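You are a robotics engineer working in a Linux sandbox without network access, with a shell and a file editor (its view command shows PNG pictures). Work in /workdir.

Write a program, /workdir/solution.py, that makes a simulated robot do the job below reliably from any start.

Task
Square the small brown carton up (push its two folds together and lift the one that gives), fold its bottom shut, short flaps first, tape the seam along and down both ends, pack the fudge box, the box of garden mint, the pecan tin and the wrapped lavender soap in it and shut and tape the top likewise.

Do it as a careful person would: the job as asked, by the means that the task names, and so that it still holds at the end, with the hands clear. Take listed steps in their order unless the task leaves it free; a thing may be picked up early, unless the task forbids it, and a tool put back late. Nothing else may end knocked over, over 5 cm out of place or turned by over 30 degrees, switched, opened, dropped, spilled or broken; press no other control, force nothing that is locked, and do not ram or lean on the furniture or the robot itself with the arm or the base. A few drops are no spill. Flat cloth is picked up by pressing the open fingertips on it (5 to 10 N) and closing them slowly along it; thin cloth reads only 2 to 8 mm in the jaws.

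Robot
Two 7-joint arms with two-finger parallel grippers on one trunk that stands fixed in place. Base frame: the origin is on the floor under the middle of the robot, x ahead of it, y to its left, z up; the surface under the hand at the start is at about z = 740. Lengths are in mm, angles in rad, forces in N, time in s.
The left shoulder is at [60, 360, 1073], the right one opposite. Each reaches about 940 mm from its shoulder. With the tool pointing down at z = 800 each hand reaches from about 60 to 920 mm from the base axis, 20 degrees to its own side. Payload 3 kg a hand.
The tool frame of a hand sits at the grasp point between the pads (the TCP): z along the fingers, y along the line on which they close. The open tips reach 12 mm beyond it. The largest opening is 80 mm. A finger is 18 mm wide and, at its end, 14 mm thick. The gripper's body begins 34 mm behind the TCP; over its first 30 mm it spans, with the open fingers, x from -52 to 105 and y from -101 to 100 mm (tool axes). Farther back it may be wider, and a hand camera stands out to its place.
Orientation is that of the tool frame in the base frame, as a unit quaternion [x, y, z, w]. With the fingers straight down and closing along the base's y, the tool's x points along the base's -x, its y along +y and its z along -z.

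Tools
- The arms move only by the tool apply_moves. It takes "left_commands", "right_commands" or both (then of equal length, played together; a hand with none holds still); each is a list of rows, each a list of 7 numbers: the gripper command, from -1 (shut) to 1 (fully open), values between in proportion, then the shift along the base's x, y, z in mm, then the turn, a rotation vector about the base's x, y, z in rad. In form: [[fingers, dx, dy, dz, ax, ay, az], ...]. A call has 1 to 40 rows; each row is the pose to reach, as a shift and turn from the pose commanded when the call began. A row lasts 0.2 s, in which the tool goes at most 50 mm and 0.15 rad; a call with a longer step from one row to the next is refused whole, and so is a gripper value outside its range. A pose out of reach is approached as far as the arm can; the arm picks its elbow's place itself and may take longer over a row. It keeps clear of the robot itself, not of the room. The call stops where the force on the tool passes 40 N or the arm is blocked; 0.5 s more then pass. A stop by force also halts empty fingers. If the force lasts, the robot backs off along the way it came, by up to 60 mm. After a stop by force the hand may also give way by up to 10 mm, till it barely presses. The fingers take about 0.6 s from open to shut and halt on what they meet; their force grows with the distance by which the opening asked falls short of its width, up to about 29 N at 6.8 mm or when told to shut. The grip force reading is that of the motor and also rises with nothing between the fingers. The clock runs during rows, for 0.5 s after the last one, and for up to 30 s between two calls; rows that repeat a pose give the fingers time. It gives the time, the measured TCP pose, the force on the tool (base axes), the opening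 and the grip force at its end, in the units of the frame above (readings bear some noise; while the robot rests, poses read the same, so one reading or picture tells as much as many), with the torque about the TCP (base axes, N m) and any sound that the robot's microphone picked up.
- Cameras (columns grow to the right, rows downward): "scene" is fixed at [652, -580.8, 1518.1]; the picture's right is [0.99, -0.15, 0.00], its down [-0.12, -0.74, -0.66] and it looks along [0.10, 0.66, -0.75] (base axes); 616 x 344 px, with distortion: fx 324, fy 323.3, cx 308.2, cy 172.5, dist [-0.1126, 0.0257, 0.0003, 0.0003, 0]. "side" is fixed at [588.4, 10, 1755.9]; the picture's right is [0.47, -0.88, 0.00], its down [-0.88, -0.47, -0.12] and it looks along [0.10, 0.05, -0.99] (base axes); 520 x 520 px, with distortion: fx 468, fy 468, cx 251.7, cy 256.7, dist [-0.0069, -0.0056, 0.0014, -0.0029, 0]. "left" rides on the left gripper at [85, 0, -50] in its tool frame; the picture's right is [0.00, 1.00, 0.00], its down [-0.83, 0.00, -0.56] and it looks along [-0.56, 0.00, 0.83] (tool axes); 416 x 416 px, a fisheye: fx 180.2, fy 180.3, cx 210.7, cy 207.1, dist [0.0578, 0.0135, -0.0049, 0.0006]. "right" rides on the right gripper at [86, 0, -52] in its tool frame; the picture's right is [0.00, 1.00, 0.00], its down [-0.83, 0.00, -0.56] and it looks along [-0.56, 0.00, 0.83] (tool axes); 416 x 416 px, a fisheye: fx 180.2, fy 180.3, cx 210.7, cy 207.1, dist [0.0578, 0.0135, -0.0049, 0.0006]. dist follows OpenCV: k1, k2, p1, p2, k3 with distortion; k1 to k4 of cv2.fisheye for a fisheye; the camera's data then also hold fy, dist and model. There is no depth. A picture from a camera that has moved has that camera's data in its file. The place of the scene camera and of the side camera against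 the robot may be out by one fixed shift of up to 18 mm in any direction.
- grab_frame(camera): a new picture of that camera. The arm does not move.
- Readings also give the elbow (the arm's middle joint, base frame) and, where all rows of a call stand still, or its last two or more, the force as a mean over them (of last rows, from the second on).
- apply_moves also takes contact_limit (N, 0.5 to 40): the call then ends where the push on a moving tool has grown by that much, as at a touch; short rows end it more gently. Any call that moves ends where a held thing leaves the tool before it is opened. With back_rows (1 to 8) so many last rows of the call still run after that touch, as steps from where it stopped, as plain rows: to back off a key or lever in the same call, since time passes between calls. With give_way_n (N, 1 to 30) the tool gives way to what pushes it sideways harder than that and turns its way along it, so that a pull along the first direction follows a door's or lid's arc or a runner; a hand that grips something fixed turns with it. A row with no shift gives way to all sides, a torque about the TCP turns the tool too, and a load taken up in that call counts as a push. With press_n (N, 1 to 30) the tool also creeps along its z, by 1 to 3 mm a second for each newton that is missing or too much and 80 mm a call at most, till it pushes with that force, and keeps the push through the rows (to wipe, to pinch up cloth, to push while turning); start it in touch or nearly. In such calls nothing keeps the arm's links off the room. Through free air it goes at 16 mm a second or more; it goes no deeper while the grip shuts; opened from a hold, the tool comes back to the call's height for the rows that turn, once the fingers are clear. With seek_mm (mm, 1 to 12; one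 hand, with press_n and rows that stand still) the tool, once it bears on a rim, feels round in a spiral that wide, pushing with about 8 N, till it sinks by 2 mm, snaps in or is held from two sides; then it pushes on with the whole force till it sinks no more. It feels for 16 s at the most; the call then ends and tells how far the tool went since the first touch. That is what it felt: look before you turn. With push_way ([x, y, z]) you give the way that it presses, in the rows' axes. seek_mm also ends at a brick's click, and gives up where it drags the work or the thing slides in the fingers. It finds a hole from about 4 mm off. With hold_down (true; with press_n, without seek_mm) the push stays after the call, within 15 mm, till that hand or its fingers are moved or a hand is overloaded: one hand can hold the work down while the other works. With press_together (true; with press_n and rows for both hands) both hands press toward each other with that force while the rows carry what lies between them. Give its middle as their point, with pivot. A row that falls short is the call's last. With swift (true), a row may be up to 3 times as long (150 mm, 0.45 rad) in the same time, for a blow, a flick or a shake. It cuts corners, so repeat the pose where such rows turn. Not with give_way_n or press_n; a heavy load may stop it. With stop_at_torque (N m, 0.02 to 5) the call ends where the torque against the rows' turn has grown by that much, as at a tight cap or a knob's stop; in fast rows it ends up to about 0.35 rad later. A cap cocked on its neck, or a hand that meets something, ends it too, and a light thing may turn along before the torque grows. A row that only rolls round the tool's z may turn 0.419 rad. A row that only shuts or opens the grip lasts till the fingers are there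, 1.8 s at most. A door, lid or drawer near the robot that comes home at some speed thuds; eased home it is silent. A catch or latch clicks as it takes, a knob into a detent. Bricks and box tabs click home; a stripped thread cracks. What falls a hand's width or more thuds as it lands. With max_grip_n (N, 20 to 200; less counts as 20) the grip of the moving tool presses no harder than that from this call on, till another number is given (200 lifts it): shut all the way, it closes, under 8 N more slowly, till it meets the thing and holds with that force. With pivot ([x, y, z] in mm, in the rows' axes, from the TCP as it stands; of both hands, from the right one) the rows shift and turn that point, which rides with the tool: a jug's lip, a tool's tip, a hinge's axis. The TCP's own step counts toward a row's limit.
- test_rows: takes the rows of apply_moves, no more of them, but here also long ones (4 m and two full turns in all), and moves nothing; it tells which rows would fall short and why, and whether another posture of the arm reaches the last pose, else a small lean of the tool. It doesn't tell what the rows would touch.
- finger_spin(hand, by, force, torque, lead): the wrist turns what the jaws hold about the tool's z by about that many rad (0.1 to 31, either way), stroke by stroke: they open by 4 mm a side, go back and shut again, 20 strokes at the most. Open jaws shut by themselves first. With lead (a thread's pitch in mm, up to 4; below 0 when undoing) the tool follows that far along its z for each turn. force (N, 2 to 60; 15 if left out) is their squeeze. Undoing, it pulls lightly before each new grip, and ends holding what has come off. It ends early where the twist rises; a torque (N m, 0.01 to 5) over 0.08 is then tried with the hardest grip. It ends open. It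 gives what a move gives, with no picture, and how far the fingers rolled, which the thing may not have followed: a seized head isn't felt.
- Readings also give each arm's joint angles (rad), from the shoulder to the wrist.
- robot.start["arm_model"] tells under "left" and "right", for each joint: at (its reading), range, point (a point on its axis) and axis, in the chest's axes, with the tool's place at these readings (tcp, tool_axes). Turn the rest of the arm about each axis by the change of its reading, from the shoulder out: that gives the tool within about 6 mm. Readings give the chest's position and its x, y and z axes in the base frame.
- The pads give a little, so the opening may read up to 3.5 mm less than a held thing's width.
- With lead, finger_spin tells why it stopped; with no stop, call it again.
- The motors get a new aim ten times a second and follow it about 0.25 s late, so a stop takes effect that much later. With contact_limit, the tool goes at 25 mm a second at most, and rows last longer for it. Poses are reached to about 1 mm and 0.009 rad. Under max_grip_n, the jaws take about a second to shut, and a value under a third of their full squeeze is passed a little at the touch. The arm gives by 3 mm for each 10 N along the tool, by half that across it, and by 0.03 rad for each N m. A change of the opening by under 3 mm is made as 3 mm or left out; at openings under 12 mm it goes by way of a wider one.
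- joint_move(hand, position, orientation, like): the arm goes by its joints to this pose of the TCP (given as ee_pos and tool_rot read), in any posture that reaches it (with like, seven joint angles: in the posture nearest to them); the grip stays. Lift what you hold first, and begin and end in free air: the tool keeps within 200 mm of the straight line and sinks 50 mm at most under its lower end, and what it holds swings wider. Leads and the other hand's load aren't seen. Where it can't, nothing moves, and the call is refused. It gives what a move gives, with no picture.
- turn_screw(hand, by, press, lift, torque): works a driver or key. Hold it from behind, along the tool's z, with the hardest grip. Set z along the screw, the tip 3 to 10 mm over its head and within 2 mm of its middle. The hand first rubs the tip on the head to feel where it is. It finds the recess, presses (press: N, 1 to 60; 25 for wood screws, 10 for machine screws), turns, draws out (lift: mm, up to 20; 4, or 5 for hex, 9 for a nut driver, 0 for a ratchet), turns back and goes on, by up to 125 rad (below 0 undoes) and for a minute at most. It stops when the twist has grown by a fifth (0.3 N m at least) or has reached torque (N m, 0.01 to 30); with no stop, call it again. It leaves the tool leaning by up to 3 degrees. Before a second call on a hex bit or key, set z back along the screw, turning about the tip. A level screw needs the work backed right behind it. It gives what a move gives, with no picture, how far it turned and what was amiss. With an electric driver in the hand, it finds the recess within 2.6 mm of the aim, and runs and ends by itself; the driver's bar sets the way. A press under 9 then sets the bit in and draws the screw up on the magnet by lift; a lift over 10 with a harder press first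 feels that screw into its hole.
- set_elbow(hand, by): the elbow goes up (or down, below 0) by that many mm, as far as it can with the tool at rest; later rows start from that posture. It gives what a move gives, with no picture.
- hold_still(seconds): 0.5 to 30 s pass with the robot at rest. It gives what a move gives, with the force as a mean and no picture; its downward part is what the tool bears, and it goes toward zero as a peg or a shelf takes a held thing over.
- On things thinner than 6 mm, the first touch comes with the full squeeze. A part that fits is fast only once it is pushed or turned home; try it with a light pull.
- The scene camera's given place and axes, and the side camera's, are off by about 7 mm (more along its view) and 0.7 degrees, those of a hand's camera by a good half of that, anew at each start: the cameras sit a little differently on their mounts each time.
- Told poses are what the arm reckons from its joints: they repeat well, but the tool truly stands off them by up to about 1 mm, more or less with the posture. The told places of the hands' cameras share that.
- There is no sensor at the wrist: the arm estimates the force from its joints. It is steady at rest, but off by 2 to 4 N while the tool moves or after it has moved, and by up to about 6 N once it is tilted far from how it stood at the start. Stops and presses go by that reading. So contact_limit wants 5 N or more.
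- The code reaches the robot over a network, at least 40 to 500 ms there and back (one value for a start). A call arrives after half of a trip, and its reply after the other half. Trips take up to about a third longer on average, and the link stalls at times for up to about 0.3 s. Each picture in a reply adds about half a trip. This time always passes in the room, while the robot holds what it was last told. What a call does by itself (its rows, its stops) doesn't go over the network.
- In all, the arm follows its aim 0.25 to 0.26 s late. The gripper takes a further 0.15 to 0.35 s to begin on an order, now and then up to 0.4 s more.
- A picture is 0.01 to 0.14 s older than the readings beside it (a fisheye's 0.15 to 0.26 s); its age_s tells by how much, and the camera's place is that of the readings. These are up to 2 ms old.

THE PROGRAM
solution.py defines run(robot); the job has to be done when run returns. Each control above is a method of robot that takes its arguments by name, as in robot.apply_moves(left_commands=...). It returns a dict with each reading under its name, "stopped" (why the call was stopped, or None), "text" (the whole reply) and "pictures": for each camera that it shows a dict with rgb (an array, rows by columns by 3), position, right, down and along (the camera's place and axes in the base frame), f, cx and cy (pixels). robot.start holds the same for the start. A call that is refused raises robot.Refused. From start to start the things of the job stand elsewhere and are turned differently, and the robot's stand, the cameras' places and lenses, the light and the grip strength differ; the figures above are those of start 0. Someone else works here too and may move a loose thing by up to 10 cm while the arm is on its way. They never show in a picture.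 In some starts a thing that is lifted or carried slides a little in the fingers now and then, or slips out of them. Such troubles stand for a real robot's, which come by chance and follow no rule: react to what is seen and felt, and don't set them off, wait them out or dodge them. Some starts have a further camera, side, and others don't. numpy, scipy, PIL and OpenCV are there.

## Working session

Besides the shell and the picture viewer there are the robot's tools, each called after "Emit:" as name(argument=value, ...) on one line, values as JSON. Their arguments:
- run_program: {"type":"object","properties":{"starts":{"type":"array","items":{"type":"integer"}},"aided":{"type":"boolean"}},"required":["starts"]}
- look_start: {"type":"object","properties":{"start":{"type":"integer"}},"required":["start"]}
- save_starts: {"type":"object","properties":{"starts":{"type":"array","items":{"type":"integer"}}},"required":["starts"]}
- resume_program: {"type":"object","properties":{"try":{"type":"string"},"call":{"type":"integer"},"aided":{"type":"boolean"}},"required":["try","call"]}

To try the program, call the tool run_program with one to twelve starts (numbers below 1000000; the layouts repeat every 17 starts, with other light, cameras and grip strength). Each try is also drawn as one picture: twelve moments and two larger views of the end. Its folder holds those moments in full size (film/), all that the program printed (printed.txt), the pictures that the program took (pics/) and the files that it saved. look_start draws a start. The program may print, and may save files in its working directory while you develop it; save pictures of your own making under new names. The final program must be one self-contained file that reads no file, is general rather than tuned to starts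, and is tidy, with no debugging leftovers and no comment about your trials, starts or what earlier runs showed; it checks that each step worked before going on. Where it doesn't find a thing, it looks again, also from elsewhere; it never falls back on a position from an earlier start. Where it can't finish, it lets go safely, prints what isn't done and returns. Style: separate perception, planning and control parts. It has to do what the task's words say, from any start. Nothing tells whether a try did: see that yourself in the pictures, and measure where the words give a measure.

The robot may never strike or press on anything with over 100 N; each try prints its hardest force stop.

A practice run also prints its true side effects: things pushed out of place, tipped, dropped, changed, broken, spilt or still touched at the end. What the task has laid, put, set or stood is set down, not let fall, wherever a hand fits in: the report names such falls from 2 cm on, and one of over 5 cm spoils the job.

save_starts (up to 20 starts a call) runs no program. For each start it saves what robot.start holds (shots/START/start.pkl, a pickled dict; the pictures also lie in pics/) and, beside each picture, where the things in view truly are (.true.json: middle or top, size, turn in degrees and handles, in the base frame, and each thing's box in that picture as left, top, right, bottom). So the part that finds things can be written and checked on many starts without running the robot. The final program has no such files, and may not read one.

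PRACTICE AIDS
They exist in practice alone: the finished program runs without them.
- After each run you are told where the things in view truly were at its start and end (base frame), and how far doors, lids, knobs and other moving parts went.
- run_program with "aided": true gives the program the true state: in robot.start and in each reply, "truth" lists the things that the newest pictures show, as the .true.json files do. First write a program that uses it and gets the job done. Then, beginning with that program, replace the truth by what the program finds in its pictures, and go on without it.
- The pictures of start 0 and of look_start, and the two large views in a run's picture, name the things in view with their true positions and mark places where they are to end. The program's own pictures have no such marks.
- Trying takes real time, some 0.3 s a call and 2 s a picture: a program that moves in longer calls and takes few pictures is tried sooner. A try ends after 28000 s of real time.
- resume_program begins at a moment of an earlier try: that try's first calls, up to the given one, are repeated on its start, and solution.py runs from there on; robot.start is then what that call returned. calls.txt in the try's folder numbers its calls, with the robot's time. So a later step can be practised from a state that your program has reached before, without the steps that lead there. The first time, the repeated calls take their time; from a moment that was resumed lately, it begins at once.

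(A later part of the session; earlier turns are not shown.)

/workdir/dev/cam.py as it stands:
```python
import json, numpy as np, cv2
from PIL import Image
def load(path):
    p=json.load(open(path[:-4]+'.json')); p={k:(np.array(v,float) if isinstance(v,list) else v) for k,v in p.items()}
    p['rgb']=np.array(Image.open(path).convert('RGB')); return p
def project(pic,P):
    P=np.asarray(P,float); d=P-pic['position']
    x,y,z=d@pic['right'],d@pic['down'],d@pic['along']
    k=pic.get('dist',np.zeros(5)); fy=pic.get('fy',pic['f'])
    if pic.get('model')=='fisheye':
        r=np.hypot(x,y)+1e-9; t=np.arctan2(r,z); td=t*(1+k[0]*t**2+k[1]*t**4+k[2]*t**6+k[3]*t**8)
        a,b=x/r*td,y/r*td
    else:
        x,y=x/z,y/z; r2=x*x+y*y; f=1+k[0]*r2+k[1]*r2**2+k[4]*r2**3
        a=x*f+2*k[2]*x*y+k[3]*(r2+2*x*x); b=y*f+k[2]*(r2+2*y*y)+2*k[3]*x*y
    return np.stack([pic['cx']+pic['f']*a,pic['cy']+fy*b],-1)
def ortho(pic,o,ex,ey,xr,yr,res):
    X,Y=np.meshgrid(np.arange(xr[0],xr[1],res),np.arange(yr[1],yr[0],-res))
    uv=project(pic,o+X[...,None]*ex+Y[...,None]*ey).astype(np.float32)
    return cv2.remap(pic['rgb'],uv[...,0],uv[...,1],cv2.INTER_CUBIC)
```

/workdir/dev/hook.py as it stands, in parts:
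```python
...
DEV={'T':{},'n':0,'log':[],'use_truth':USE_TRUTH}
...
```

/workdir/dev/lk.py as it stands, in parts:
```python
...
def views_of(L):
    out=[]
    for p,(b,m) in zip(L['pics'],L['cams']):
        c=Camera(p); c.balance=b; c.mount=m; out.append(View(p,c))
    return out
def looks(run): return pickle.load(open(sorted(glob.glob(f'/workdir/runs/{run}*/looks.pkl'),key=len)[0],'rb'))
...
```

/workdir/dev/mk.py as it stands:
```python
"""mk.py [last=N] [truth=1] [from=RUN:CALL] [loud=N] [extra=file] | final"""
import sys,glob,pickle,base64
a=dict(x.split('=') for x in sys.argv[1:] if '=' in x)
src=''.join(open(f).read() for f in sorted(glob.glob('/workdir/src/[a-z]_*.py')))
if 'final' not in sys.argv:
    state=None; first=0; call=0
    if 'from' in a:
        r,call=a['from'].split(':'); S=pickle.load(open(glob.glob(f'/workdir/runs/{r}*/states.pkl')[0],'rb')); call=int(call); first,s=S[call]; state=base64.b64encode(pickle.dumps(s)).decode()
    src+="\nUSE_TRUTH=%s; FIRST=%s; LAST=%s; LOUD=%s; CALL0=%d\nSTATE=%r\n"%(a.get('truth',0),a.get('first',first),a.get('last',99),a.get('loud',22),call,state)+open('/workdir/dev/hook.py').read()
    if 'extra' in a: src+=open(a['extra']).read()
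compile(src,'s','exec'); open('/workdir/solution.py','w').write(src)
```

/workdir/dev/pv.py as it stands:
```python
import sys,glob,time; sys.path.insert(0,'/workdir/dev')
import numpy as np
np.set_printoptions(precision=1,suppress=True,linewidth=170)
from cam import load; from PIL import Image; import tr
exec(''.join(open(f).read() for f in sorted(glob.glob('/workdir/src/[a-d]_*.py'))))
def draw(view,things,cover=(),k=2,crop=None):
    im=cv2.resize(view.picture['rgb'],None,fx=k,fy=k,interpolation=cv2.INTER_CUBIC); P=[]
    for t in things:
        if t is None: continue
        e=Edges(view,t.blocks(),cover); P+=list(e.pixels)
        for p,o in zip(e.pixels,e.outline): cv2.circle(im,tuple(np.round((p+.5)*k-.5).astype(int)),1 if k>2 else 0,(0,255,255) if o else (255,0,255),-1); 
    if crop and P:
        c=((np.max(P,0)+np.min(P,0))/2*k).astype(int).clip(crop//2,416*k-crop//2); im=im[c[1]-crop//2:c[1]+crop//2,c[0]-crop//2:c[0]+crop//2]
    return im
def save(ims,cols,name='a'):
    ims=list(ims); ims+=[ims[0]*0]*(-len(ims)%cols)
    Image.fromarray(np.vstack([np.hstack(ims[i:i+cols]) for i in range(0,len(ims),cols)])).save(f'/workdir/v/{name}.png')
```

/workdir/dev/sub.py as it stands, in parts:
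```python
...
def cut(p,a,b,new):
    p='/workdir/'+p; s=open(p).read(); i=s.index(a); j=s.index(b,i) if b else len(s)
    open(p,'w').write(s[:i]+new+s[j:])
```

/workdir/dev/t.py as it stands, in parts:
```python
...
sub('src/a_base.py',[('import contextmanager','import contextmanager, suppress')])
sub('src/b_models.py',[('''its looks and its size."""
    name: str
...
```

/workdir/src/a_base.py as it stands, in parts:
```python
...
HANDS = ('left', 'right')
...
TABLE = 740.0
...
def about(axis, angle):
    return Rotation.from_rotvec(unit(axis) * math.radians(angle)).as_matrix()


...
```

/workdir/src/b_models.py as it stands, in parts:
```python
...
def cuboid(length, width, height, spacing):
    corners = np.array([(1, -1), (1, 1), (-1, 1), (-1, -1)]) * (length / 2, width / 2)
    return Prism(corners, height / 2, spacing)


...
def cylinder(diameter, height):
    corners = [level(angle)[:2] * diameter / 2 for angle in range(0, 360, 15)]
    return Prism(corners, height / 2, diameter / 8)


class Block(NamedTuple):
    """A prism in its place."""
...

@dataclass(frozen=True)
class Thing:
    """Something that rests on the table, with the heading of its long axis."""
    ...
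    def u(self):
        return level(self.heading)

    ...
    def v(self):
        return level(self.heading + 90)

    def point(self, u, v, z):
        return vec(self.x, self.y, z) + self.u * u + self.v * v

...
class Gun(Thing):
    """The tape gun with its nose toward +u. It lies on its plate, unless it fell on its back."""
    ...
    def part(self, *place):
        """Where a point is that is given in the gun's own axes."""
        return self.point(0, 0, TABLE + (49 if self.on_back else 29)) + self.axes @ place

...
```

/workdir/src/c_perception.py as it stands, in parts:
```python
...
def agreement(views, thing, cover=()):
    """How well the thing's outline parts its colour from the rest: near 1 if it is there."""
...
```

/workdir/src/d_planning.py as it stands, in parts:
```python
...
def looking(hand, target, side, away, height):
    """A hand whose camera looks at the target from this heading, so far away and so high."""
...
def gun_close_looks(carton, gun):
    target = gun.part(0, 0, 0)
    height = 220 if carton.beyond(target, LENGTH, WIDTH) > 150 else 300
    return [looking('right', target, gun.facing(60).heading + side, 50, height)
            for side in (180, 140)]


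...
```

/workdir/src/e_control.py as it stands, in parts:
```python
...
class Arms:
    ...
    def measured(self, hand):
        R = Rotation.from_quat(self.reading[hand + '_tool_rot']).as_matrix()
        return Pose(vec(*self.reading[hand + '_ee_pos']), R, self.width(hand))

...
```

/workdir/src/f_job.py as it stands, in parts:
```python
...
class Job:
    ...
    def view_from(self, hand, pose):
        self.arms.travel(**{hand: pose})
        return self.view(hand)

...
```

```bash
cd /workdir; for s in 27 24 21 20; do echo "### $s"; grep -v '^\.\.\.\.' runs/085_start$s/printed.txt | cut -c1-220 | grep -v YAW | tail -45; done
```

```text
### 27
== 0 finding the things #0 t0
DROP planned at row 60
  gun #12 (685,-480,-0) a0.97 err [1.3 0.  0.5] ('', [740.0, 798.0], 0)
  udge box #12 (693,176,-66) a0.78 err [ 4.   0.4 -1. ] ('', [744.0, 776.0], 0)
  den mint #12 (598,128,-61) a0.83 err [-1.  -5.4  4.5] ('', [744.0, 784.0], 0)
  ecan tin #12 (647,262,9) a0.90 err [ -0.8  -0.7 -15.6] ('', [744.0, 782.0], 0)
  der soap #12 (560,222,27) a0.98 err [-2.  -1.1  1.6] ('', [744.0, 770.0], 0)
  edge 452.0 ying(606,-186,-98) c2 F[0, 0, 0, 0] [ 8.7  3.1  7.   0.4 -0.2 -0.2] [-3.2  2.4 -5.6  0.   0.2 -0.1]
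== 1 squaring the carton #12 t14
  look #19 t29 ying(650,-150,-93) c2 F[0, 0, 0, 0] a0.80 | true ying(650,-151,-93) c2 F[0, 0, 0, 0] 0.5s
    #22 push_folds:1569 F[ 1  0 -1][-1  2  2] w0.0,0.0 stopped in row 8 (right hand): the force on the tool passed its limit at 40 N (the reading
Starting the step anew: stopped in row 8 (right hand): the force on the tool passed its limit at 40 N (the readings are from after the stop); the commanded pose is now the measured one.
  look #28 t51 ying(650,-151,-93) c2 F[0, 0, 0, 0] a0.82 | true ying(650,-151,-93) c2 F[0, 0, 0, 0] 0.6s
    #32 break_creases:1580 F[ 3 25  1][ -2 -25   2] w0.0,0.0 
  look #47 t106 ying(649,-167,-93) c79 F[0, -1, 0, 0] a0.77 | true ying(648,-169,-93) c80 F[0, 0, 0, 0] 0.6s
== 2 standing the carton up #48 t109
    #50 jm tip_up right [0.8, -0.1, -0.8, 2.2, 0.4, 0.9, -1.4] -> [ 0.7 -0.2  0.   2.8 -2.2  1.2  1.1] 
  look #59 t133 laps(623,-106,-90) c74 F[-1, 1, 0, 1] a0.73 | true laps(622,-105,-90) c74 F[0, 0, 0, 0] 2.3s
== 3 folding the bottom shut #60 t137
  look #67 t164 laps(623,-106,-85) c87 F[101, 102, -8, -7] a0.59 | true laps(623,-106,-86) c87 F[103, 102, -6, -7] 5.0s
  look #77 t188 laps(620,-135,-20) c88 F[101, 101, -7, -2] a0.76 | true laps(620,-134,-20) c87 F[93, 92, -6, -4] 0.7s
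  look #84 t208 laps(620,-136,-20) c88 F[101, 101, 51, 51] a0.70 | true laps(619,-135,-20) c87 F[91, 91, 50, 50] 3.0s
== 4 taping the bottom #84 t208
  gun #89 (684,-481,-0) a0.91 err [ 0.3 -1.2  0.6] ('', [740.0, 798.0], 0)
  gun #96 (683,-481,-0) a0.90 err [-0.7 -1.4  0.6] ('', [740.0, 798.0], 0)
    #100 tape gun in hand [-32.5  17.1  -1.7] w22.0 
    #103 move:2097 F[ 0  1 11][ 7 -1 -5] w78.8,22.8  heard: rip
    #104 move:2097 F[0 1 9][ 4  1 -2] w78.8,23.1  heard: rip, rip
    #105 tape gun in hand [-32.3  20.   -1.6] w23.1 SLID
    #108 move:2097 F[-2  1 14][2 1 2] w39.9,23.1  heard: rip, rip, rip, rip, rip
    #109 tape gun in hand [-34.1  16.9  -2.5] w22.0 SLID
    #109 move:2097 F[-2  2 14][-3  3 -3] w39.9,22.0  heard: rip
    #111 move:2097 F[ 3  0 13][-8  4 -4] w39.5,22.0  heard: rip
    #112 move:2097 F[ 4 -1 12][-6  4 -3] w39.5,22.0  heard: rip, rip
    #113 move:2097 F[ 3  0 13][ 0  1 -6] w39.5,22.0  heard: snap
DROP in tape_seam row 9 of 21 at [ 651.1 -498.7  871.5] -> ([677.0, -480.0, 769.0], -47.0, 0, [[601.0, -423.0, 769.0]])
Starting the step anew: dropped.
  gun #126 (678,-480,-47) a0.91 err [1.4 0.1 0.1] ('', [740.0, 798.0], 0)
    #130 tape gun in hand [-43.8  17.   -1.9] w22.0 
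  gun #138 (685,-482,-0) a0.91 err [ 0.5 -1.1 -0.1] ('', [740.0, 798.0], 0)
  TAPE #141 [1.0, 1.0, 1.0] laps(622,-132,-19) c88 F[101, 101, 90, 90] a0.63
  look #144 t348 laps(623,-134,-19) c87 F[101, 101, 89, 89] a0.71 | true laps(622,-133,-19) c87 F[91, 91, 90, 90] 0.3s
== end #146 t352
### 24
== 0 finding the things #0 t0
DROP planned at row 51
  gun #12 (639,-496,7) a0.91 err [-0.8 -1.6  0.3] ('', [740.0, 798.0], 0)
  udge box #12 (604,229,-68) a0.98 err [ 2.6 -0.8 -0.4] ('', [744.0, 776.0], 0)
  den mint #12 (696,266,-68) a0.98 err [ 1.6 -1.   0.1] ('', [744.0, 784.0], 0)
  ecan tin #12 (640,138,3) a0.96 err [  1.7  -2.5 -19.4] ('', [744.0, 782.0], 0)
  der soap #12 (734,175,20) a0.95 err [ 7.7 -1.1 -2.2] ('', [744.0, 770.0], 0)
  edge 456.0 ying(623,-169,-65) c2 F[0, 0, 0, 0] [-4.5  3.8  0.   0.2  0.1  0.4] [ 3.5 -1.3 -4.9  0.3  0.6  0. ]
== 1 squaring the carton #12 t14
  look #19 t29 ying(651,-158,-93) c2 F[0, -1, 0, 0] a0.89 | true ying(651,-159,-93) c2 F[0, 0, 0, 0] 0.5s
    #23 break_creases:1580 F[ 0 27  4][ -1 -25   4] w0.0,0.0 
  look #38 t85 ying(650,-175,-94) c81 F[0, -1, -1, 0] a0.92 | true ying(650,-174,-94) c81 F[0, 0, 0, 0] 0.5s
== 2 standing the carton up #39 t88
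    #41 jm tip_up right [0.8, -0.1, -0.8, 2.2, 0.4, 0.9, -1.4] -> [ 0.7 -0.2  0.   2.8 -2.2  1.2  1.1] 
  look #50 t111 laps(624,-103,-90) c76 F[-1, 1, 0, 1] a0.79 | true laps(622,-102,-90) c75 F[0, 0, 0, 0] 2.3s
== 3 folding the bottom shut #51 t116
  look #58 t143 laps(623,-103,-85) c87 F[98, 98, -8, -6] a0.69 | true laps(623,-103,-85) c87 F[102, 101, -6, -6] 1.1s
  look #68 t162 laps(621,-131,-20) c87 F[98, 98, -7, -3] a0.83 | true laps(620,-130,-20) c87 F[93, 92, -6, -3] 0.7s
  look #75 t182 laps(620,-133,-19) c87 F[98, 98, 50, 49] a0.84 | true laps(618,-131,-20) c87 F[91, 91, 50, 50] 1.1s
== 4 taping the bottom #75 t182
  gun #80 (640,-495,7) a0.88 err [ 0.1 -0.9 -0. ] ('', [740.0, 798.0], 0)
  gun #87 (640,-496,7) a0.87 err [-0.3 -1.9 -0. ] ('', [740.0, 798.0], 0)
    #91 tape gun in hand [-33.1  18.4  -1.6] w22.1 
    #94 move:2097 F[ 0 -1 15][ 4 -3  0] w77.7,23.0  heard: rip
    #95 move:2097 F[ 1 -1 15][ 5 -2  2] w78.0,23.2  heard: rip, rip
    #99 move:2097 F[-2  0 14][ 0 -1  4] w39.8,23.5  heard: rip, rip, rip, rip, rip
    #100 move:2097 F[ 0 -1 14][-4  2 -1] w39.8,22.1  heard: rip, rip
    #103 move:2097 F[ 5 -3 12][-8  2  1] w39.3,22.1  heard: rip, rip
    #104 tape gun in hand [-34.7  16.9  -3.2] w22.1 SLID
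    #104 move:2097 F[ 3 -2 13][1 0 1] w39.3,22.1  heard: snap
DROP in tape_seam row 10 of 10 at [ 610.  -517.1  962. ] -> ([653.0, -534.0, 902.0], -21.0, 90, [[606.0, -516.0, 983.0]])
Starting the step anew: dropped.
  gun #116 None err None ([856.0, -565.0, 789.0], [676.0, 903.0], 90)
  gun #118 None err None ([856.0, -565.0, 789.0], [676.0, 903.0], 90)
  gun #120 None err None ([856.0, -565.0, 789.0], [676.0, 903.0], 90)
  gun #122 None err None ([856.0, -565.0, 789.0], [676.0, 903.0], 90)
FAILED the tape gun is not to be seen
### 21
  den mint #12 (723,243,-80) a0.97 err [-0.9 -0.5  0.6] ('', [744.0, 784.0], 0)
  ecan tin #12 (641,131,-2) a0.98 err [ -0.1  -2.2 -10.7] ('', [744.0, 782.0], 0)
  der soap #12 (741,147,6) a0.88 err [ 6.4 -1.1 -2.8] ('', [744.0, 770.0], 0)
  edge 456.0 ying(628,-136,-62) c2 F[0, 0, 0, 0] [-0.2  1.   3.  -0.1 -0.2 -0. ] [-1.3 -4.4  5.4  0.   0.3 -0.3]
== 1 squaring the carton #12 t14
  look #19 t31 ying(650,-161,-94) c2 F[0, 0, 0, 0] a0.98 | true ying(651,-161,-94) c2 F[0, 0, 0, 0] 0.6s
    #23 break_creases:1580 F[ 3 25  3][ -2 -25   3] w0.0,0.0 
  look #38 t87 ying(648,-177,-93) c79 F[1, 0, 0, 0] a0.86 | true ying(649,-178,-94) c80 F[0, 0, 0, 0] 0.5s
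== 2 standing the carton up #39 t90
    #41 jm tip_up right [0.8, -0.1, -0.8, 2.2, 0.4, 0.9, -1.4] -> [ 0.6 -0.3  0.1  2.8 -2.2  1.2  1.1] 
  look #50 t115 laps(623,-105,-90) c75 F[-1, 2, 0, 0] a0.80 | true laps(622,-106,-90) c75 F[0, 0, 0, 0] 2.3s
== 3 folding the bottom shut #51 t119
  look #58 t147 laps(623,-103,-85) c87 F[102, 102, -7, -6] a0.65 | true laps(623,-104,-85) c87 F[103, 102, -6, -6] 5.2s
  look #68 t171 laps(622,-129,-20) c88 F[102, 101, -5, -5] a0.83 | true laps(622,-129,-20) c87 F[91, 91, -6, -4] 0.7s
  look #75 t191 laps(620,-128,-21) c88 F[102, 101, 50, 49] a0.80 | true laps(620,-129,-20) c87 F[91, 91, 50, 50] 0.7s
== 4 taping the bottom #75 t191
  gun #80 (663,-505,1) a0.92 err [-1.1  1.5 -0.4] ('', [740.0, 798.0], 0)
  gun #87 (663,-505,1) a0.90 err [-1.2  1.2 -0.3] ('', [740.0, 798.0], 0)
    #91 tape gun in hand [-32.6  17.7  -1.6] w22.0 
    #94 move:2097 F[-2  2 15][ 6 -4 -6] w78.7,22.4  heard: rip
    #95 move:2097 F[-2  1 14][ 6 -3 -4] w78.7,22.8  heard: rip, rip
    #99 move:2097 F[-3  0 14][ 1 -2 -1] w39.9,22.8  heard: rip, rip, rip, rip, rip
    #100 move:2097 F[-3  0 15][ 0 -1 -7] w39.9,22.0  heard: rip
    #102 move:2097 F[ 3 -2 15][-5  2 -6] w39.5,22.0  heard: rip
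    #103 move:2097 F[ 4 -2 15][-5  2 -5] w39.5,22.0  heard: rip, rip
    #104 move:2097 F[ 3 -2 16][ 1 -1 -7] w39.5,22.0  heard: snap
    #105 move:2097 F[ 1 -1  2][ 1 -1 -2] w39.9,39.9  heard: thud
DROP in move row 3 of 8 at [ 404.8  -44.9 1095.4] -> ([641.0, -248.0, 769.0], 115.0, 0, [[696.0, -326.0, 769.0]])
Starting the step anew: dropped.
  gun #115 None err None ([641.0, -248.0, 769.0], [740.0, 798.0], 0)
  gun #117 (641,-250,116) a0.98 err [-0.5 -1.5  1.2] ('', [740.0, 798.0], 0)
  gun #122 (642,-249,116) a0.93 err [ 0.7 -0.8  0.6] ('', [740.0, 798.0], 0)
    #125 come_down_on:1791 F[0 1 1][1 0 0] w79.8,0.0 stopped in row 4 (right hand): the force on the tool changed by as much as was asked; the 
  gun #133 (675,-477,103) a0.87 err [ 0.2  0.2 -0.2] ('', [740.0, 798.0], 0)
    #137 tape gun in hand [-45.5  16.7  -4.1] w22.0 
  gun #145 (665,-503,0) a0.92 err [-1.2  1.6  0.5] ('', [740.0, 798.0], 0)
  TAPE #148 [0.1, 1.0, 0.0] laps(592,-119,-28) c86 F[102, 101, 90, 90] a0.04
  look #151 t365 laps(771,-163,14) c87 F[102, 101, 68, 81] a0.82 | true laps(773,-164,14) c87 F[91, 90, 90, 90] 2.6s
    #155 tape_seam:1725 F[-2  1  1][ 1  0 -1] w79.8,80.2  left hand out of reach, approached as far as the arm can: row 12 (row 12: the arm would meet the other arm; sh
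Starting the step anew: a hand could not reach its place.
    #157 withdraw:1508 F[-1  1  1][ 0  1 -2] w79.8,80.2  left hand out of reach, approached as far as the arm can: row 3 (row 3: the arm would meet the other arm; shor
    #158 withdraw:1509 F[0 1 2][ 0  1 -2] w79.8,80.2  left hand out of reach, approached as far as the arm can: row 1 (row 1: the arm would meet the other arm; shor
  gun #164 (665,-504,0) a0.93 err [-1.3  1.4  0.4] ('', [740.0, 798.0], 0)
    #165 views_from:1433 F[-1  0  1][ 0  0 -2] w79.8,80.2 stopped in row 24 (left hand): the arm was blocked (arm near the other arm); the commanded left hand out of reach, approached as far as the arm can: row 24 (row 2
FAILED stopped in row 24 (left hand): the arm was blocked (arm near the other arm); the commanded pose is now the measured one
### 20
== 0 finding the things #0 t0
DROP planned at row 27
  gun #12 (708,-379,9) a0.95 err [1.8 1.5 0.8] ('', [740.0, 798.0], 0)
  udge box #12 (609,297,-78) a0.98 err [ 0.2 -0.  -0.3] ('', [744.0, 776.0], 0)
  den mint #12 (706,317,-79) a0.99 err [ 0.1 -0.5 -1.3] ('', [744.0, 784.0], 0)
  ecan tin #12 (631,199,-3) a0.70 err [  2.   -3.1 -14.9] ('', [744.0, 782.0], 0)
  der soap #12 (730,222,12) a0.86 err [ 7.8 -0.   0.1] ('', [744.0, 770.0], 0)
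  edge 504.0 ying(668,-79,-64) c2 F[0, 0, 0, 0] [-2.2  0.7 -4.5  0.2  0.  -0.2] [ 1.2 -1.4  4.2  0.1  0.  -0.2]
== 1 squaring the carton #12 t14
  look #19 t30 ying(653,-100,-92) c2 F[0, 0, 0, 0] a0.96 | true ying(653,-100,-93) c2 F[0, 0, 0, 0] 0.5s
    #23 break_creases:1580 F[ 1 25  1][  0 -27   2] w0.0,0.0 
  look #38 t87 ying(651,-117,-92) c80 F[1, 0, 0, 0] a0.86 | true ying(650,-117,-93) c80 F[0, 0, 0, 0] 0.6s
== 2 standing the carton up #40 t93
    #42 jm tip_up right [0.8, -0.1, -0.6, 2.2, 0.4, 0.9, -1.3] -> [ 0.7 -0.1  0.1  2.7 -2.1  1.2  1.1] 
  look #51 t118 laps(631,-108,-90) c78 F[0, 1, 0, 0] a0.83 | true laps(630,-107,-90) c77 F[0, 0, 0, 0] 2.2s
== 3 folding the bottom shut #52 t123
  look #59 t149 laps(629,-109,-86) c88 F[99, 98, -6, -3] a0.74 | true laps(628,-108,-85) c87 F[100, 100, -3, -2] 1.2s
  look #69 t169 laps(629,-110,-20) c87 F[98, 97, -3, 1] a0.83 | true laps(628,-109,-20) c87 F[95, 94, -3, 0] 0.7s
  look #76 t190 laps(630,-111,-20) c87 F[98, 97, 65, 49] a0.68 | true laps(628,-110,-20) c87 F[90, 91, 50, 50] 0.9s
== 4 taping the bottom #76 t190
  gun #81 (708,-382,9) a0.87 err [ 1.5 -0.   0.5] ('', [740.0, 798.0], 0)
  gun #88 (708,-381,8) a0.78 err [1.7 0.7 0.4] ('', [740.0, 798.0], 0)
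    #92 tape gun in hand [-30.9  17.8  -1.1] w22.1 
DROP in move row 6 of 12 at [ 767.6 -332.5 1013.5] -> None
Starting the step anew: dropped.
  gun #104 None err None ([667.0, -413.0, 767.0], [727.0, 808.0], 176)
  gun #106 None err None ([667.0, -413.0, 767.0], [727.0, 808.0], 176)
  gun #108 None err None ([667.0, -413.0, 767.0], [727.0, 808.0], 176)
  gun #110 None err None ([667.0, -413.0, 767.0], [727.0, 808.0], 176)
FAILED the tape gun is not to be seen
```

```bash
cd /workdir; cat dev/lk.py dev/e26.py dev/x_drop.py dev/x.py; ls runs/085_start24 runs/085_start24/pics | head -80
```

```text
from pv import *
import pickle
def views_of(L):
    out=[]
    for p,(b,m) in zip(L['pics'],L['cams']):
        c=Camera(p); c.balance=b; c.mount=m; out.append(View(p,c))
    return out
def looks(run): return pickle.load(open(sorted(glob.glob(f'/workdir/runs/{run}*/looks.pkl'),key=len)[0],'rb'))
def say(c): return '%s(%.0f,%.0f,%.0f) c%.0f F%s'%(c.stance[-4:],c.x,c.y,c.heading,c.corner,[round(a) for a in c.flaps]) if c else 'None'
from lk import *
ims=[]
for a in sys.argv[1:]:
    run,n=a.split(':')
    for L in looks(run):
        if L['n']==int(n) and L.get('what')=='find_gun':
            vs=views_of(L); t=L['T']['blue tape gun']; g=Gun(*t['centre'][:2],heading_of(vec(*t['centre'])-t['handles'][0])-10*(t['tilt']<45),t['tilt']>45); print(a,g,[agreement([v],g) for v in vs],[v.eye for v in vs])
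            for v in vs[:2]:
                ims+=[draw(v,[g],k=1)]
            ims+=[np.dstack([(vs[-1].like(c)*255).astype(np.uint8) for c in ('orange','orange','blue')])]
save(ims,3)

_play=Arms._play; _press=Job.press_tape_on; D={'rows':0,'contact':False,'done':False}
def press(self,*a): D['contact']=True; return _press(self,*a)
Job.press_tape_on=press
def play(self,rows,options):
    if 'N' not in D: D['N']=DROP or 13+int(abs(self.robot.start['pictures']['scene']['rgb'].astype(int).sum()))%62; print('DROP planned at row',D['N'])
    if len(rows)==2 and self.holds('right'): D['contact']=False
    if D['done'] or D['contact'] or 'right' not in rows or not self.holds('right'): return _play(self,rows,options)
    n=len(rows['right']); k=D['N']-D['rows']; D['rows']+=n
    if k>n: return _play(self,rows,options)
    D['done']=True; fr=sys._getframe(1)
    while fr and type(fr.f_locals.get('self')).__name__!='Job': fr=fr.f_back
    r={h:x[:k]+[x[min(k,len(x))-1]]*3 for h,x in rows.items()}; r['right'][k-1:]=[p.opened(40) for p in r['right'][k-1:]]
    _play(self,r,options); self.wait(1.5); t={t['name']:t for t in self.reading.get('truth') or []}.get('blue tape gun')
    print('DROP in',fr.f_code.co_name,'row',k,'of',n,'at',self.aim['right'].p,'->',t and (t['centre'],t['yaw'],t['tilt'],t['handles']))
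    return Trouble('dropped')
Arms._play=play

_lay=Job.lay_tape
def lay_tape(self,hold):
    mv=self.arms.move; c0=self.carton; last=[None]
    def move(*a,**k):
        o=mv(*a,**k); T={t['name']:t for t in self.arms.reading.get('truth') or []}; c=true_carton(T,c0)
        if c:
            d=vec((c.centre-c0.centre)@c0.u,(c.centre-c0.centre)@c0.v,c.heading-c0.heading)
            if last[0] is None or np.abs(d-last[0]).max()>1.2: print('    YAW line',sys._getframe(1).f_lineno-_lay.__code__.co_firstlineno,d,self.arms.force('left').round(),self.arms.force('right').round()); last[0]=d
        return o
    self.arms.move=move
    try: _lay(self,hold)
    finally: self.arms.move=mv
Job.lay_tape=lay_tape
runs/085_start24:
calls.txt
film
film.png
looks.pkl
pics
printed.txt
solution.py
states.pkl

runs/085_start24/pics:
000_left.json
000_left.png
000_right.json
000_right.png
000_scene.json
000_scene.png
000_side.json
000_side.png
002_left.json
002_left.png
003_right.json
003_right.png
006_left.json
006_left.png
007_right.json
007_right.png
009_left.json
009_left.png
010_right.json
010_right.png
013_left.json
013_left.png
014_right.json
014_right.png
022_left.json
022_left.png
023_right.json
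023_right.png
050_left.json
050_left.png
051_right.json
051_right.png
065_left.json
065_left.png
067_right.json
067_right.png
077_left.json
077_left.png
078_right.json
078_right.png
089_left.json
089_left.png
090_right.json
090_right.png
098_left.json
098_left.png
099_right.json
099_right.png
103_right.json
103_right.png
105_right.json
105_right.png
111_right.json
111_right.png
113_right.json
113_right.png
146_right.json
146_right.png
148_right.json
148_right.png
150_right.json
150_right.png
152_right.json
152_right.png
154_right.json
154_right.png
```

```bash
cd /workdir/dev; python e26.py 085_start24:118 085_start24:120 085_start24:122; cp /workdir/v/a.png /workdir/v/b.png; python e26.py 085_start20:106 085_start20:108;  sed -n 18,26p /workdir/runs/085_start27/calls.txt | cut -c1-200
```

```text
085_start24:118 Gun(x=856.0, y=-565.0, heading=168.33122599963104, on_back=True) [np.float32(0.63887894)] [array([ 528.8, -297.7, 1226.2])]
085_start24:120 Gun(x=856.0, y=-565.0, heading=168.33122599963104, on_back=True) [np.float32(0.66703546)] [array([ 599.3, -358.9, 1196.2])]
085_start24:122 Gun(x=856.0, y=-565.0, heading=168.33122599963104, on_back=True) [np.float32(0.37375993)] [array([ 439.2, -238.2, 1225.6])]
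085_start20:106 Gun(x=667.0, y=-413.0, heading=148.82865097228014, on_back=True) [np.float32(0.30219233)] [array([ 536.1, -298.6, 1218.5])]
085_start20:108 Gun(x=667.0, y=-413.0, heading=148.82865097228014, on_back=True) [np.float32(0.20315272)] [array([ 607.4, -358.6, 1187.8])]
18 28.9 s grab_frame
19 29.1 s grab_frame
20 32.0 s joint_move
21 37.8 s apply_moves
22 40.3 s apply_moves
23 41.5 s apply_moves
24 42.8 s apply_moves
25 45.8 s apply_moves
26 50.9 s apply_moves
```

View /workdir/v/b.png

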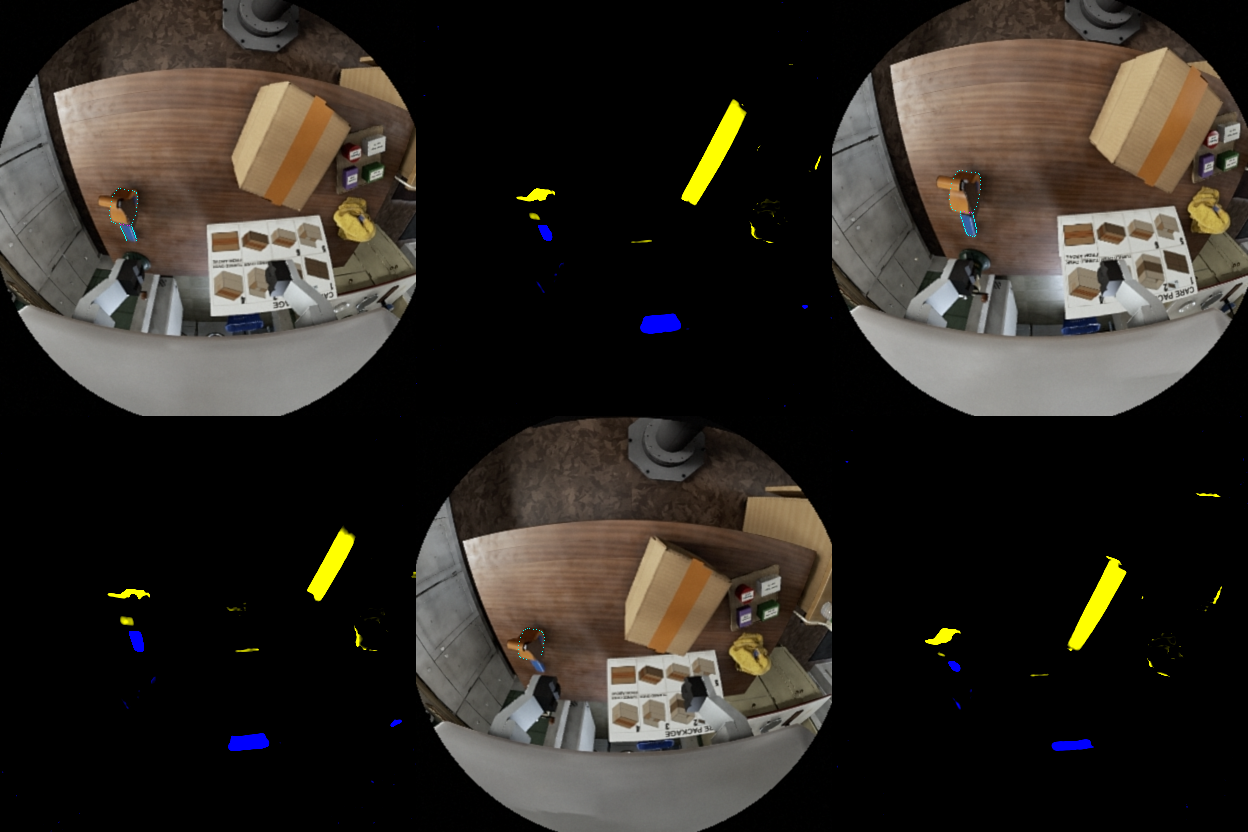

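View /workdir/v/a.png

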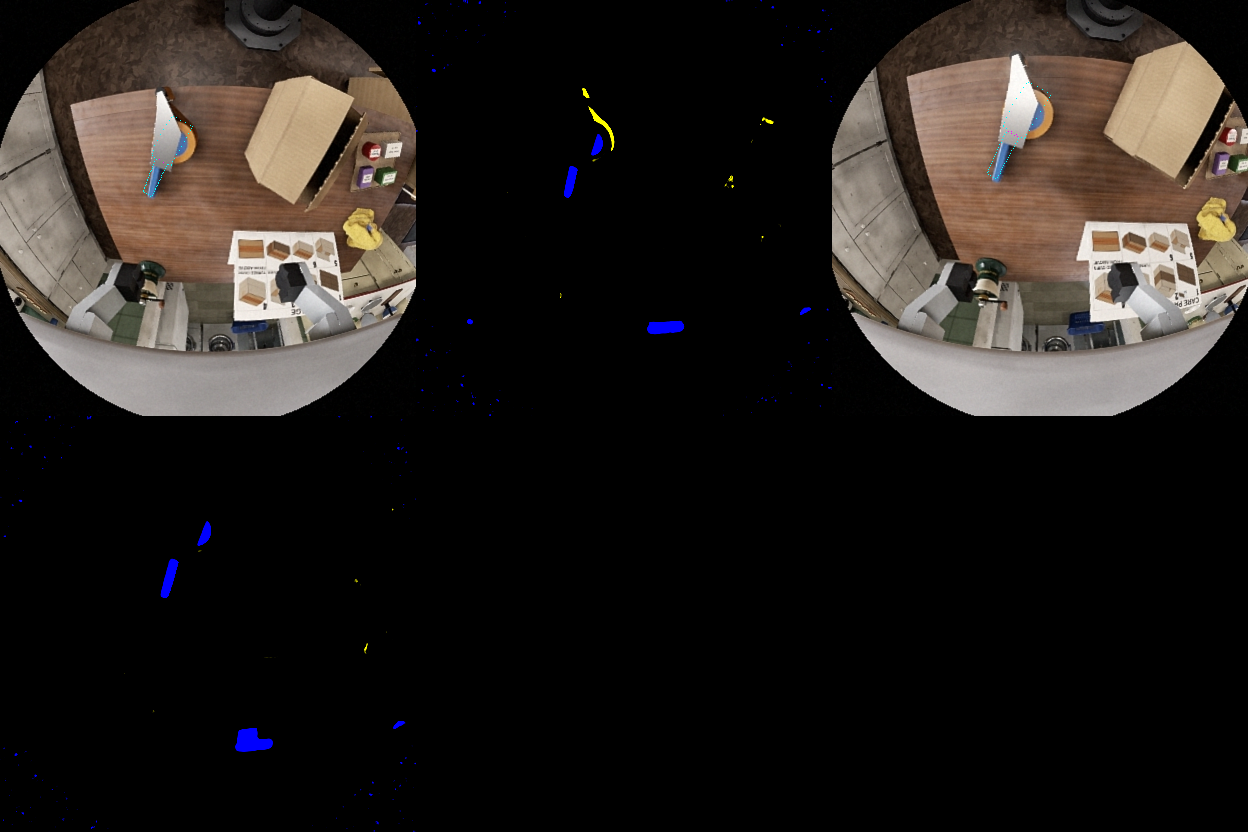

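```bash
cd /workdir; grep -v '^\.\.\.\.' runs/085_start27/printed.txt | sed -n 8,14p | cut -c1-400; ls runs/085_start27/film; grep -l "push_folds.*stopped" runs/*/printed.txt; grep -h "push_folds.*stopped" runs/*/printed.txt | cut -c1-200
```

```text
  edge 452.0 ying(606,-186,-98) c2 F[0, 0, 0, 0] [ 8.7  3.1  7.   0.4 -0.2 -0.2] [-3.2  2.4 -5.6  0.   0.2 -0.1]
== 1 squaring the carton #12 t14
  look #19 t29 ying(650,-150,-93) c2 F[0, 0, 0, 0] a0.80 | true ying(650,-151,-93) c2 F[0, 0, 0, 0] 0.5s
    #22 push_folds:1569 F[ 1  0 -1][-1  2  2] w0.0,0.0 stopped in row 8 (right hand): the force on the tool passed its limit at 40 N (the reading
Starting the step anew: stopped in row 8 (right hand): the force on the tool passed its limit at 40 N (the readings are from after the stop); the commanded pose is now the measured one.
  look #28 t51 ying(650,-151,-93) c2 F[0, 0, 0, 0] a0.82 | true ying(650,-151,-93) c2 F[0, 0, 0, 0] 0.6s
    #32 break_creases:1580 F[ 3 25  1][ -2 -25   2] w0.0,0.0 
00_0s.png
01_20s.png
02_43s.png
03_69s.png
04_87s.png
05_106s.png
06_137s.png
07_172s.png
08_202s.png
09_238s.png
10_306s.png
11_352s.png
runs/068_start2/printed.txt
runs/068_start4/printed.txt
runs/069_start2/printed.txt
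runs/073_start16/printed.txt
runs/078_start11/printed.txt
runs/078_start13/printed.txt
runs/085_start27/printed.txt
    #20 push_folds:1257 F[ 1  1 -2][ 0 -2  2] w0.0,71.4 stopped in row 12 (left hand): the force on the tool passed its limit at 40 N (the reading
    #37 push_folds:1263 F[ 0 -2  0][ 1 -1  4] w0.0,70.4 stopped in row 21 (right hand): the force on the tool passed its limit at 40 N (the readin
    #46 push_folds:1248 F[ 1 -1 -1][2 0 6] w0.0,9.9 stopped in row 5 (right hand): the force on the tool passed its limit at 46 N (the reading
    #31 push_folds:1263 F[-1 -2  2][0 0 4] w0.0,70.0 stopped in row 21 (right hand): the force on the tool passed its limit at 43 N (the readin
    #28 push_folds:1250 F[0 0 1][ 1 -3  1] w0.0,0.0 stopped in row 3 (left hand): the force on the tool passed its limit at 40 N (the readings
    #47 push_folds:1365 F[0 0 1][-1  1  2] w9.8,0.0 stopped in row 7 (left hand): the force on the tool passed its limit at 40 N (the readings
    #22 push_folds:1399 F[ 2  2 -2][-2  1  2] w0.3,0.0 stopped in row 7 (left hand): the force on the tool passed its limit at 40 N (the readings
    #22 push_folds:1399 F[1 0 0][ 0 -5  0] w4.3,0.0 stopped in row 7 (left hand): the force on the tool passed its limit at 42 N (the readings
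    #31 push_folds:1399 F[1 0 0][ 0 -2  0] w0.0,0.0 stopped in row 7 (left hand): the force on the tool passed its limit at 50 N (the readings
    #40 push_folds:1399 F[-1  0  0][ 0 -3  0] w0.0,0.0 stopped in row 7 (left hand): the force on the tool passed its limit at 56 N (the readings
    #48 push_folds:1399 F[ 1  0 -1][ 2 -3 -1] w5.6,0.0 stopped in row 7 (left hand): the force on the tool passed its limit at 55 N (the readings
    #57 push_folds:1399 F[1 0 1][ 1 -3  0] w9.9,0.0 stopped in row 7 (left hand): the force on the tool passed its limit at 52 N (the readings
    #65 push_folds:1399 F[0 0 0][ 0  0 -1] w0.0,0.0 stopped in row 7 (left hand): the force on the tool passed its limit at 58 N (the readings
    #75 push_folds:1399 F[-1  0 -1][ 1 -2  0] w2.5,0.0 stopped in row 7 (left hand): the force on the tool passed its limit at 45 N (the readings
    #22 push_folds:1569 F[ 1  0 -1][-1  2  2] w0.0,0.0 stopped in row 8 (right hand): the force on the tool passed its limit at 40 N (the reading
```

```bash
cd /workdir; python - <<'E'
import pickle
for s in (20,21,24,19):
    S=pickle.load(open(f'/workdir/runs/085_start{s}/states.pkl','rb')); print(s,{k:v[0] for k,v in S.items()})
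E
sed -n 95,112p runs/085_start20/calls.txt; cat dev/pv.py | head -60; cat dev/sub.py
```

```text
20 {12: 1, 20: 1, 40: 2, 52: 3, 59: 3, 69: 3, 76: 4}
21 {12: 1, 20: 1, 39: 2, 51: 3, 58: 3, 68: 3, 75: 4, 153: 4}
24 {12: 1, 20: 1, 39: 2, 51: 3, 58: 3, 68: 3, 75: 4}
19 {12: 1, 20: 1, 39: 2, 51: 3, 58: 3, 68: 3, 75: 4, 159: 4, 191: 5}
95 227.4 s hold_still
96 228.8 s apply_moves
97 230.2 s apply_moves
98 231.7 s apply_moves
99 234.5 s apply_moves
100 239.3 s apply_moves
101 241.2 s apply_moves
102 241.3 s grab_frame
103 243.3 s apply_moves
104 243.5 s grab_frame
105 246.2 s apply_moves
106 246.3 s grab_frame
107 250.0 s apply_moves
108 250.1 s grab_frame
109 254.0 s apply_moves
110 254.2 s grab_frame
111 258.5 s apply_moves
112 259.8 s apply_moves
import sys,glob,time; sys.path.insert(0,'/workdir/dev')
import numpy as np
np.set_printoptions(precision=1,suppress=True,linewidth=170)
from cam import load; from PIL import Image; import tr
exec(''.join(open(f).read() for f in sorted(glob.glob('/workdir/src/[a-d]_*.py'))))
def draw(view,things,cover=(),k=2,crop=None):
    im=cv2.resize(view.picture['rgb'],None,fx=k,fy=k,interpolation=cv2.INTER_CUBIC); P=[]
    for t in things:
        if t is None: continue
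        e=Edges(view,t.blocks(),cover); P+=list(e.pixels)
        for p,o in zip(e.pixels,e.outline): cv2.circle(im,tuple(np.round((p+.5)*k-.5).astype(int)),1 if k>2 else 0,(0,255,255) if o else (255,0,255),-1); 
    if crop and P:
        c=((np.max(P,0)+np.min(P,0))/2*k).astype(int).clip(crop//2,416*k-crop//2); im=im[c[1]-crop//2:c[1]+crop//2,c[0]-crop//2:c[0]+crop//2]
    return im
def save(ims,cols,name='a'):
    ims=list(ims); ims+=[ims[0]*0]*(-len(ims)%cols)
    Image.fromarray(np.vstack([np.hstack(ims[i:i+cols]) for i in range(0,len(ims),cols)])).save(f'/workdir/v/{name}.png')
def sub(p,pairs):
    p='/workdir/'+p; s=open(p).read()
    for a,b in pairs:
        assert s.count(a)==1,(p,a,s.count(a))
        s=s.replace(a,b)
    open(p,'w').write(s)
def cut(p,a,b,new):
    p='/workdir/'+p; s=open(p).read(); i=s.index(a); j=s.index(b,i) if b else len(s)
    open(p,'w').write(s[:i]+new+s[j:])
```

```bash
cd /workdir; cat > dev/x3.py <<'E'

_restore=restore
def restore(job,s):
    _restore(job,s); job.arms.aim={h:job.arms.measured(h) for h in HANDS}
def probe(self):
    g=Gun(667,-413,160)
    for p in gun_close_looks(self.carton,g)+[looking('right',g.part(0,0,0),-90,200,120)]:
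        v=self.view_from('right',p); DEV['log'].append(dict(pics=[v.picture],what='probe',n=DEV['n'],cams=[(v.camera.balance,v.camera.mount)],T=dict(DEV['T'])))
    print(DEV['T']['blue tape gun'])
Job.tape=probe
E
python dev/mk.py from=085_start20:76 last=4 extra=dev/x3.py
```

```text
(no output)
```

Emit:
resume_program(try="085_start20", call=110, aided=true)

```text
start 20: the program ran to its end; ended at 265 s after 6 calls; force stops 0; side effects: none; picture: runs/086_start20/film.png
truly, at the start (base frame, mm): small brown carton middle [635.0, -11.0, 742.0], turned -65.0 degrees; fudge box middle [609.0, 297.0, 760.0], turned -78.0 degrees; small brown carton inside top [595.0, -30.0, 818.0], turned -65.0 degrees; box of garden mint middle [706.0, 318.0, 764.0], turned -78.0 degrees; pecan tin middle [629.0, 202.0, 763.0], turned -78.0 degrees; wrapped lavender soap middle [722.0, 222.0, 757.0], turned -78.0 degrees; small brown carton front bottom flap middle [555.0, -49.0, 742.0], turned to 0.0 degrees (shut 90.0, open 0.0); small brown carton left bottom flap middle [545.0, -20.0, 748.0], turned to 0.0 degrees (shut 90.0, open 0.0); small brown carton back bottom flap middle [619.0, -184.0, 751.0], turned to 0.0 degrees (shut 90.0, open 0.0); small brown carton left wall middle [622.0, 16.0, 748.0], turned to 2.0 degrees (shut 90.0, open 0.0); small brown carton back wall middle [699.0, -146.0, 751.0], turned to 178.0 degrees (shut 90.0, open 0.0); lid middle [700.0, 610.0, 1010.0], turned 90.0 degrees; wooden gift tray middle [667.0, 263.0, 745.0], turned -78.0 degrees; small brown carton left top flap middle [699.0, 53.0, 748.0], turned to 0.0 degrees (shut 90.0, open 0.0); small brown carton front top flap middle [715.0, 27.0, 742.0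], turned to 0.0 degrees (shut 90.0, open 0.0); water bottle middle [700.0, 610.0, 906.0], turned 90.0 degrees
truly, at the end (base frame, mm): small brown carton middle [585.0, -176.0, 866.0], turned -19.0 degrees; fudge box middle [609.0, 297.0, 760.0], turned -78.0 degrees; small brown carton inside top [610.0, -103.0, 911.0], turned -19.0 degrees; box of garden mint middle [706.0, 318.0, 764.0], turned -78.0 degrees; pecan tin middle [629.0, 202.0, 763.0], turned -78.0 degrees; wrapped lavender soap middle [722.0, 222.0, 757.0], turned -78.0 degrees; blue tape gun middle [667.0, -413.0, 767.0], turned 159.0 degrees; small brown carton back bottom flap middle [632.0, -62.0, 940.0], turned to 53.3 degrees (shut 90.0, open 0.0); small brown carton front top flap middle [585.0, -175.0, 778.0], turned to 0.8 degrees (shut 90.0, open 0.0); small brown carton front bottom flap middle [595.0, -147.0, 940.0], turned to 53.3 degrees (shut 90.0, open 0.0); small brown carton right wall middle [714.0, -139.0, 866.0], turned to 87.4 degrees (shut 90.0, open 0.0); small brown carton back wall middle [642.0, -33.0, 866.0], turned to 92.6 degrees (shut 90.0, open 0.0); small brown carton left bottom flap middle [548.0, -83.0, 913.0], turned to 90.8 degrees (shut 90.0, open 0.0); small brown carton right top flap middle [714.0, -139.0, 782.0], turned to 0.0 degrees (shut 90.0, open 0.0); wooden gift tray middle [667.0, 263.0, 745.0], turned -78.0 degrees; small brown carton left wall middle [512.0, -69.0, 866.0], turned to 87.4 degrees (shut 90.0, open 0.0)
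truly, parts that move: small brown carton front bottom flap turns from 90 (shut) to 0 (open) degrees: 0 at the start, -2.6 to 90.3 on the way, 53.3 at the end; small brown carton left bottom flap turns from 90 (shut) to 0 (open) degrees: 0 at the start, 0 to 149.9 on the way, 90.8 at the end; small brown carton back bottom flap turns from 90 (shut) to 0 (open) degrees: 0 at the start, -3.1 to 90.3 on the way, 53.3 at the end; small brown carton left wall turns from 90 (shut) to 0 (open) degrees: 2 at the start, 2 to 135 on the way, 87.4 at the end; small brown carton back wall turns from 90 (shut) to 0 (open) degrees: 178 at the start, 45 to 178 on the way, 92.6 at the end; small brown carton left top flap turns from 90 (shut) to 0 (open) degrees: 0 at the start, 0 to 0 on the way, -0 at the end; small brown carton front top flap turns from 90 (shut) to 0 (open) degrees: 0 at the start, 0 to 1.3 on the way, 0.8 at the end; small brown carton back top flap turns from 90 (shut) to 0 (open) degrees: 0 at the start, 0 to 0.8 on the way, 0.8 at the end
== 4 taping the bottom #0 t254
{'name': 'blue tape gun', 'centre': [667.0, -413.0, 767.0], 'size': [307.0, 125.0, 58.0], 'yaw': 159.0, 'tilt': 176, 'foot_top_z': [727.0, 808.0], 'handles': [[748.0, -462.0, 761.0]]}
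== end #82 t265
............................................................................................................................................................................................................................................................................................................................................................................................................................................................................................................................................................................................................................................................................................................................................................................................................................................................................................................................................................................................................................................................................................................................................................................................................................................................................................................................................................................................................................................................................................................................................................
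```

```bash
cd /workdir/dev; cat > /tmp/p.py <<'E'
from sub import *
cut('src/b_models.py','@dataclass(frozen=True)\nclass Gun',None,'''ON_PLATE, ON_BACK, PLATE_UP = 'on its plate', 'on its back', 'plate up'


@dataclass(frozen=True)
class Gun(Thing):
    """The tape gun with its nose toward +u. It lies on its side plate unless it has fallen."""
    stance: str = ON_PLATE

    @property
    def colour(self):
        return 'blue or orange' if self.stance == ON_BACK else 'blue'

    @property
    def axes(self):
        pitch, roll = {ON_PLATE: (0, 0), ON_BACK: (-20, -90), PLATE_UP: (-4, 180)}[self.stance]
        return about(Z, self.heading) @ about(Y, pitch) @ about(X, roll)

    def part(self, *place):
        """Where a point is that is given in the gun's own axes."""
        return self.point(0, 0, TABLE + (49 if self.stance == ON_BACK else 29)) + self.axes @ place

    def blocks(self):
        """What shows of the roll or of its blue core, and of the handle."""
        handle = (cuboid(134, 20, 30, 8), (-87, -17.5, 0))
        parts = {ON_PLATE: [(cylinder(75, 2), (37.5, 9, 24)), handle],
                 ON_BACK: [(cylinder(107, 50), (37.5, 9, 0)), handle],
                 PLATE_UP: [(cuboid(50, 22, 2, 8), (37.5, 32, -24)),
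                            (cuboid(104, 20, 30, 8), (-102, -17.5, 0))]}[self.stance]
        return [Block(shape, self.part(*place), self.axes) for shape, place in parts]
''')
E
python /tmp/p.py 2>&1 || PYTHONPATH=$PYTHONPATH:. python /tmp/p.py
cat > e27.py <<'E'
from lk import *
ims=[]
for L in looks('086_start20'):
    v=views_of(L)[0]; g=Gun(667,-413,159,PLATE_UP); print(agreement([v],g)); ims.append(draw(v,[g],k=3,crop=640))
save(ims,2)
E
python e27.py
```

```text
Traceback (most recent call last):
  File "/tmp/p.py", line 1, in <module>
    from sub import *
ModuleNotFoundError: No module named 'sub'
0.5586397
0.68081665
0.48551968
```

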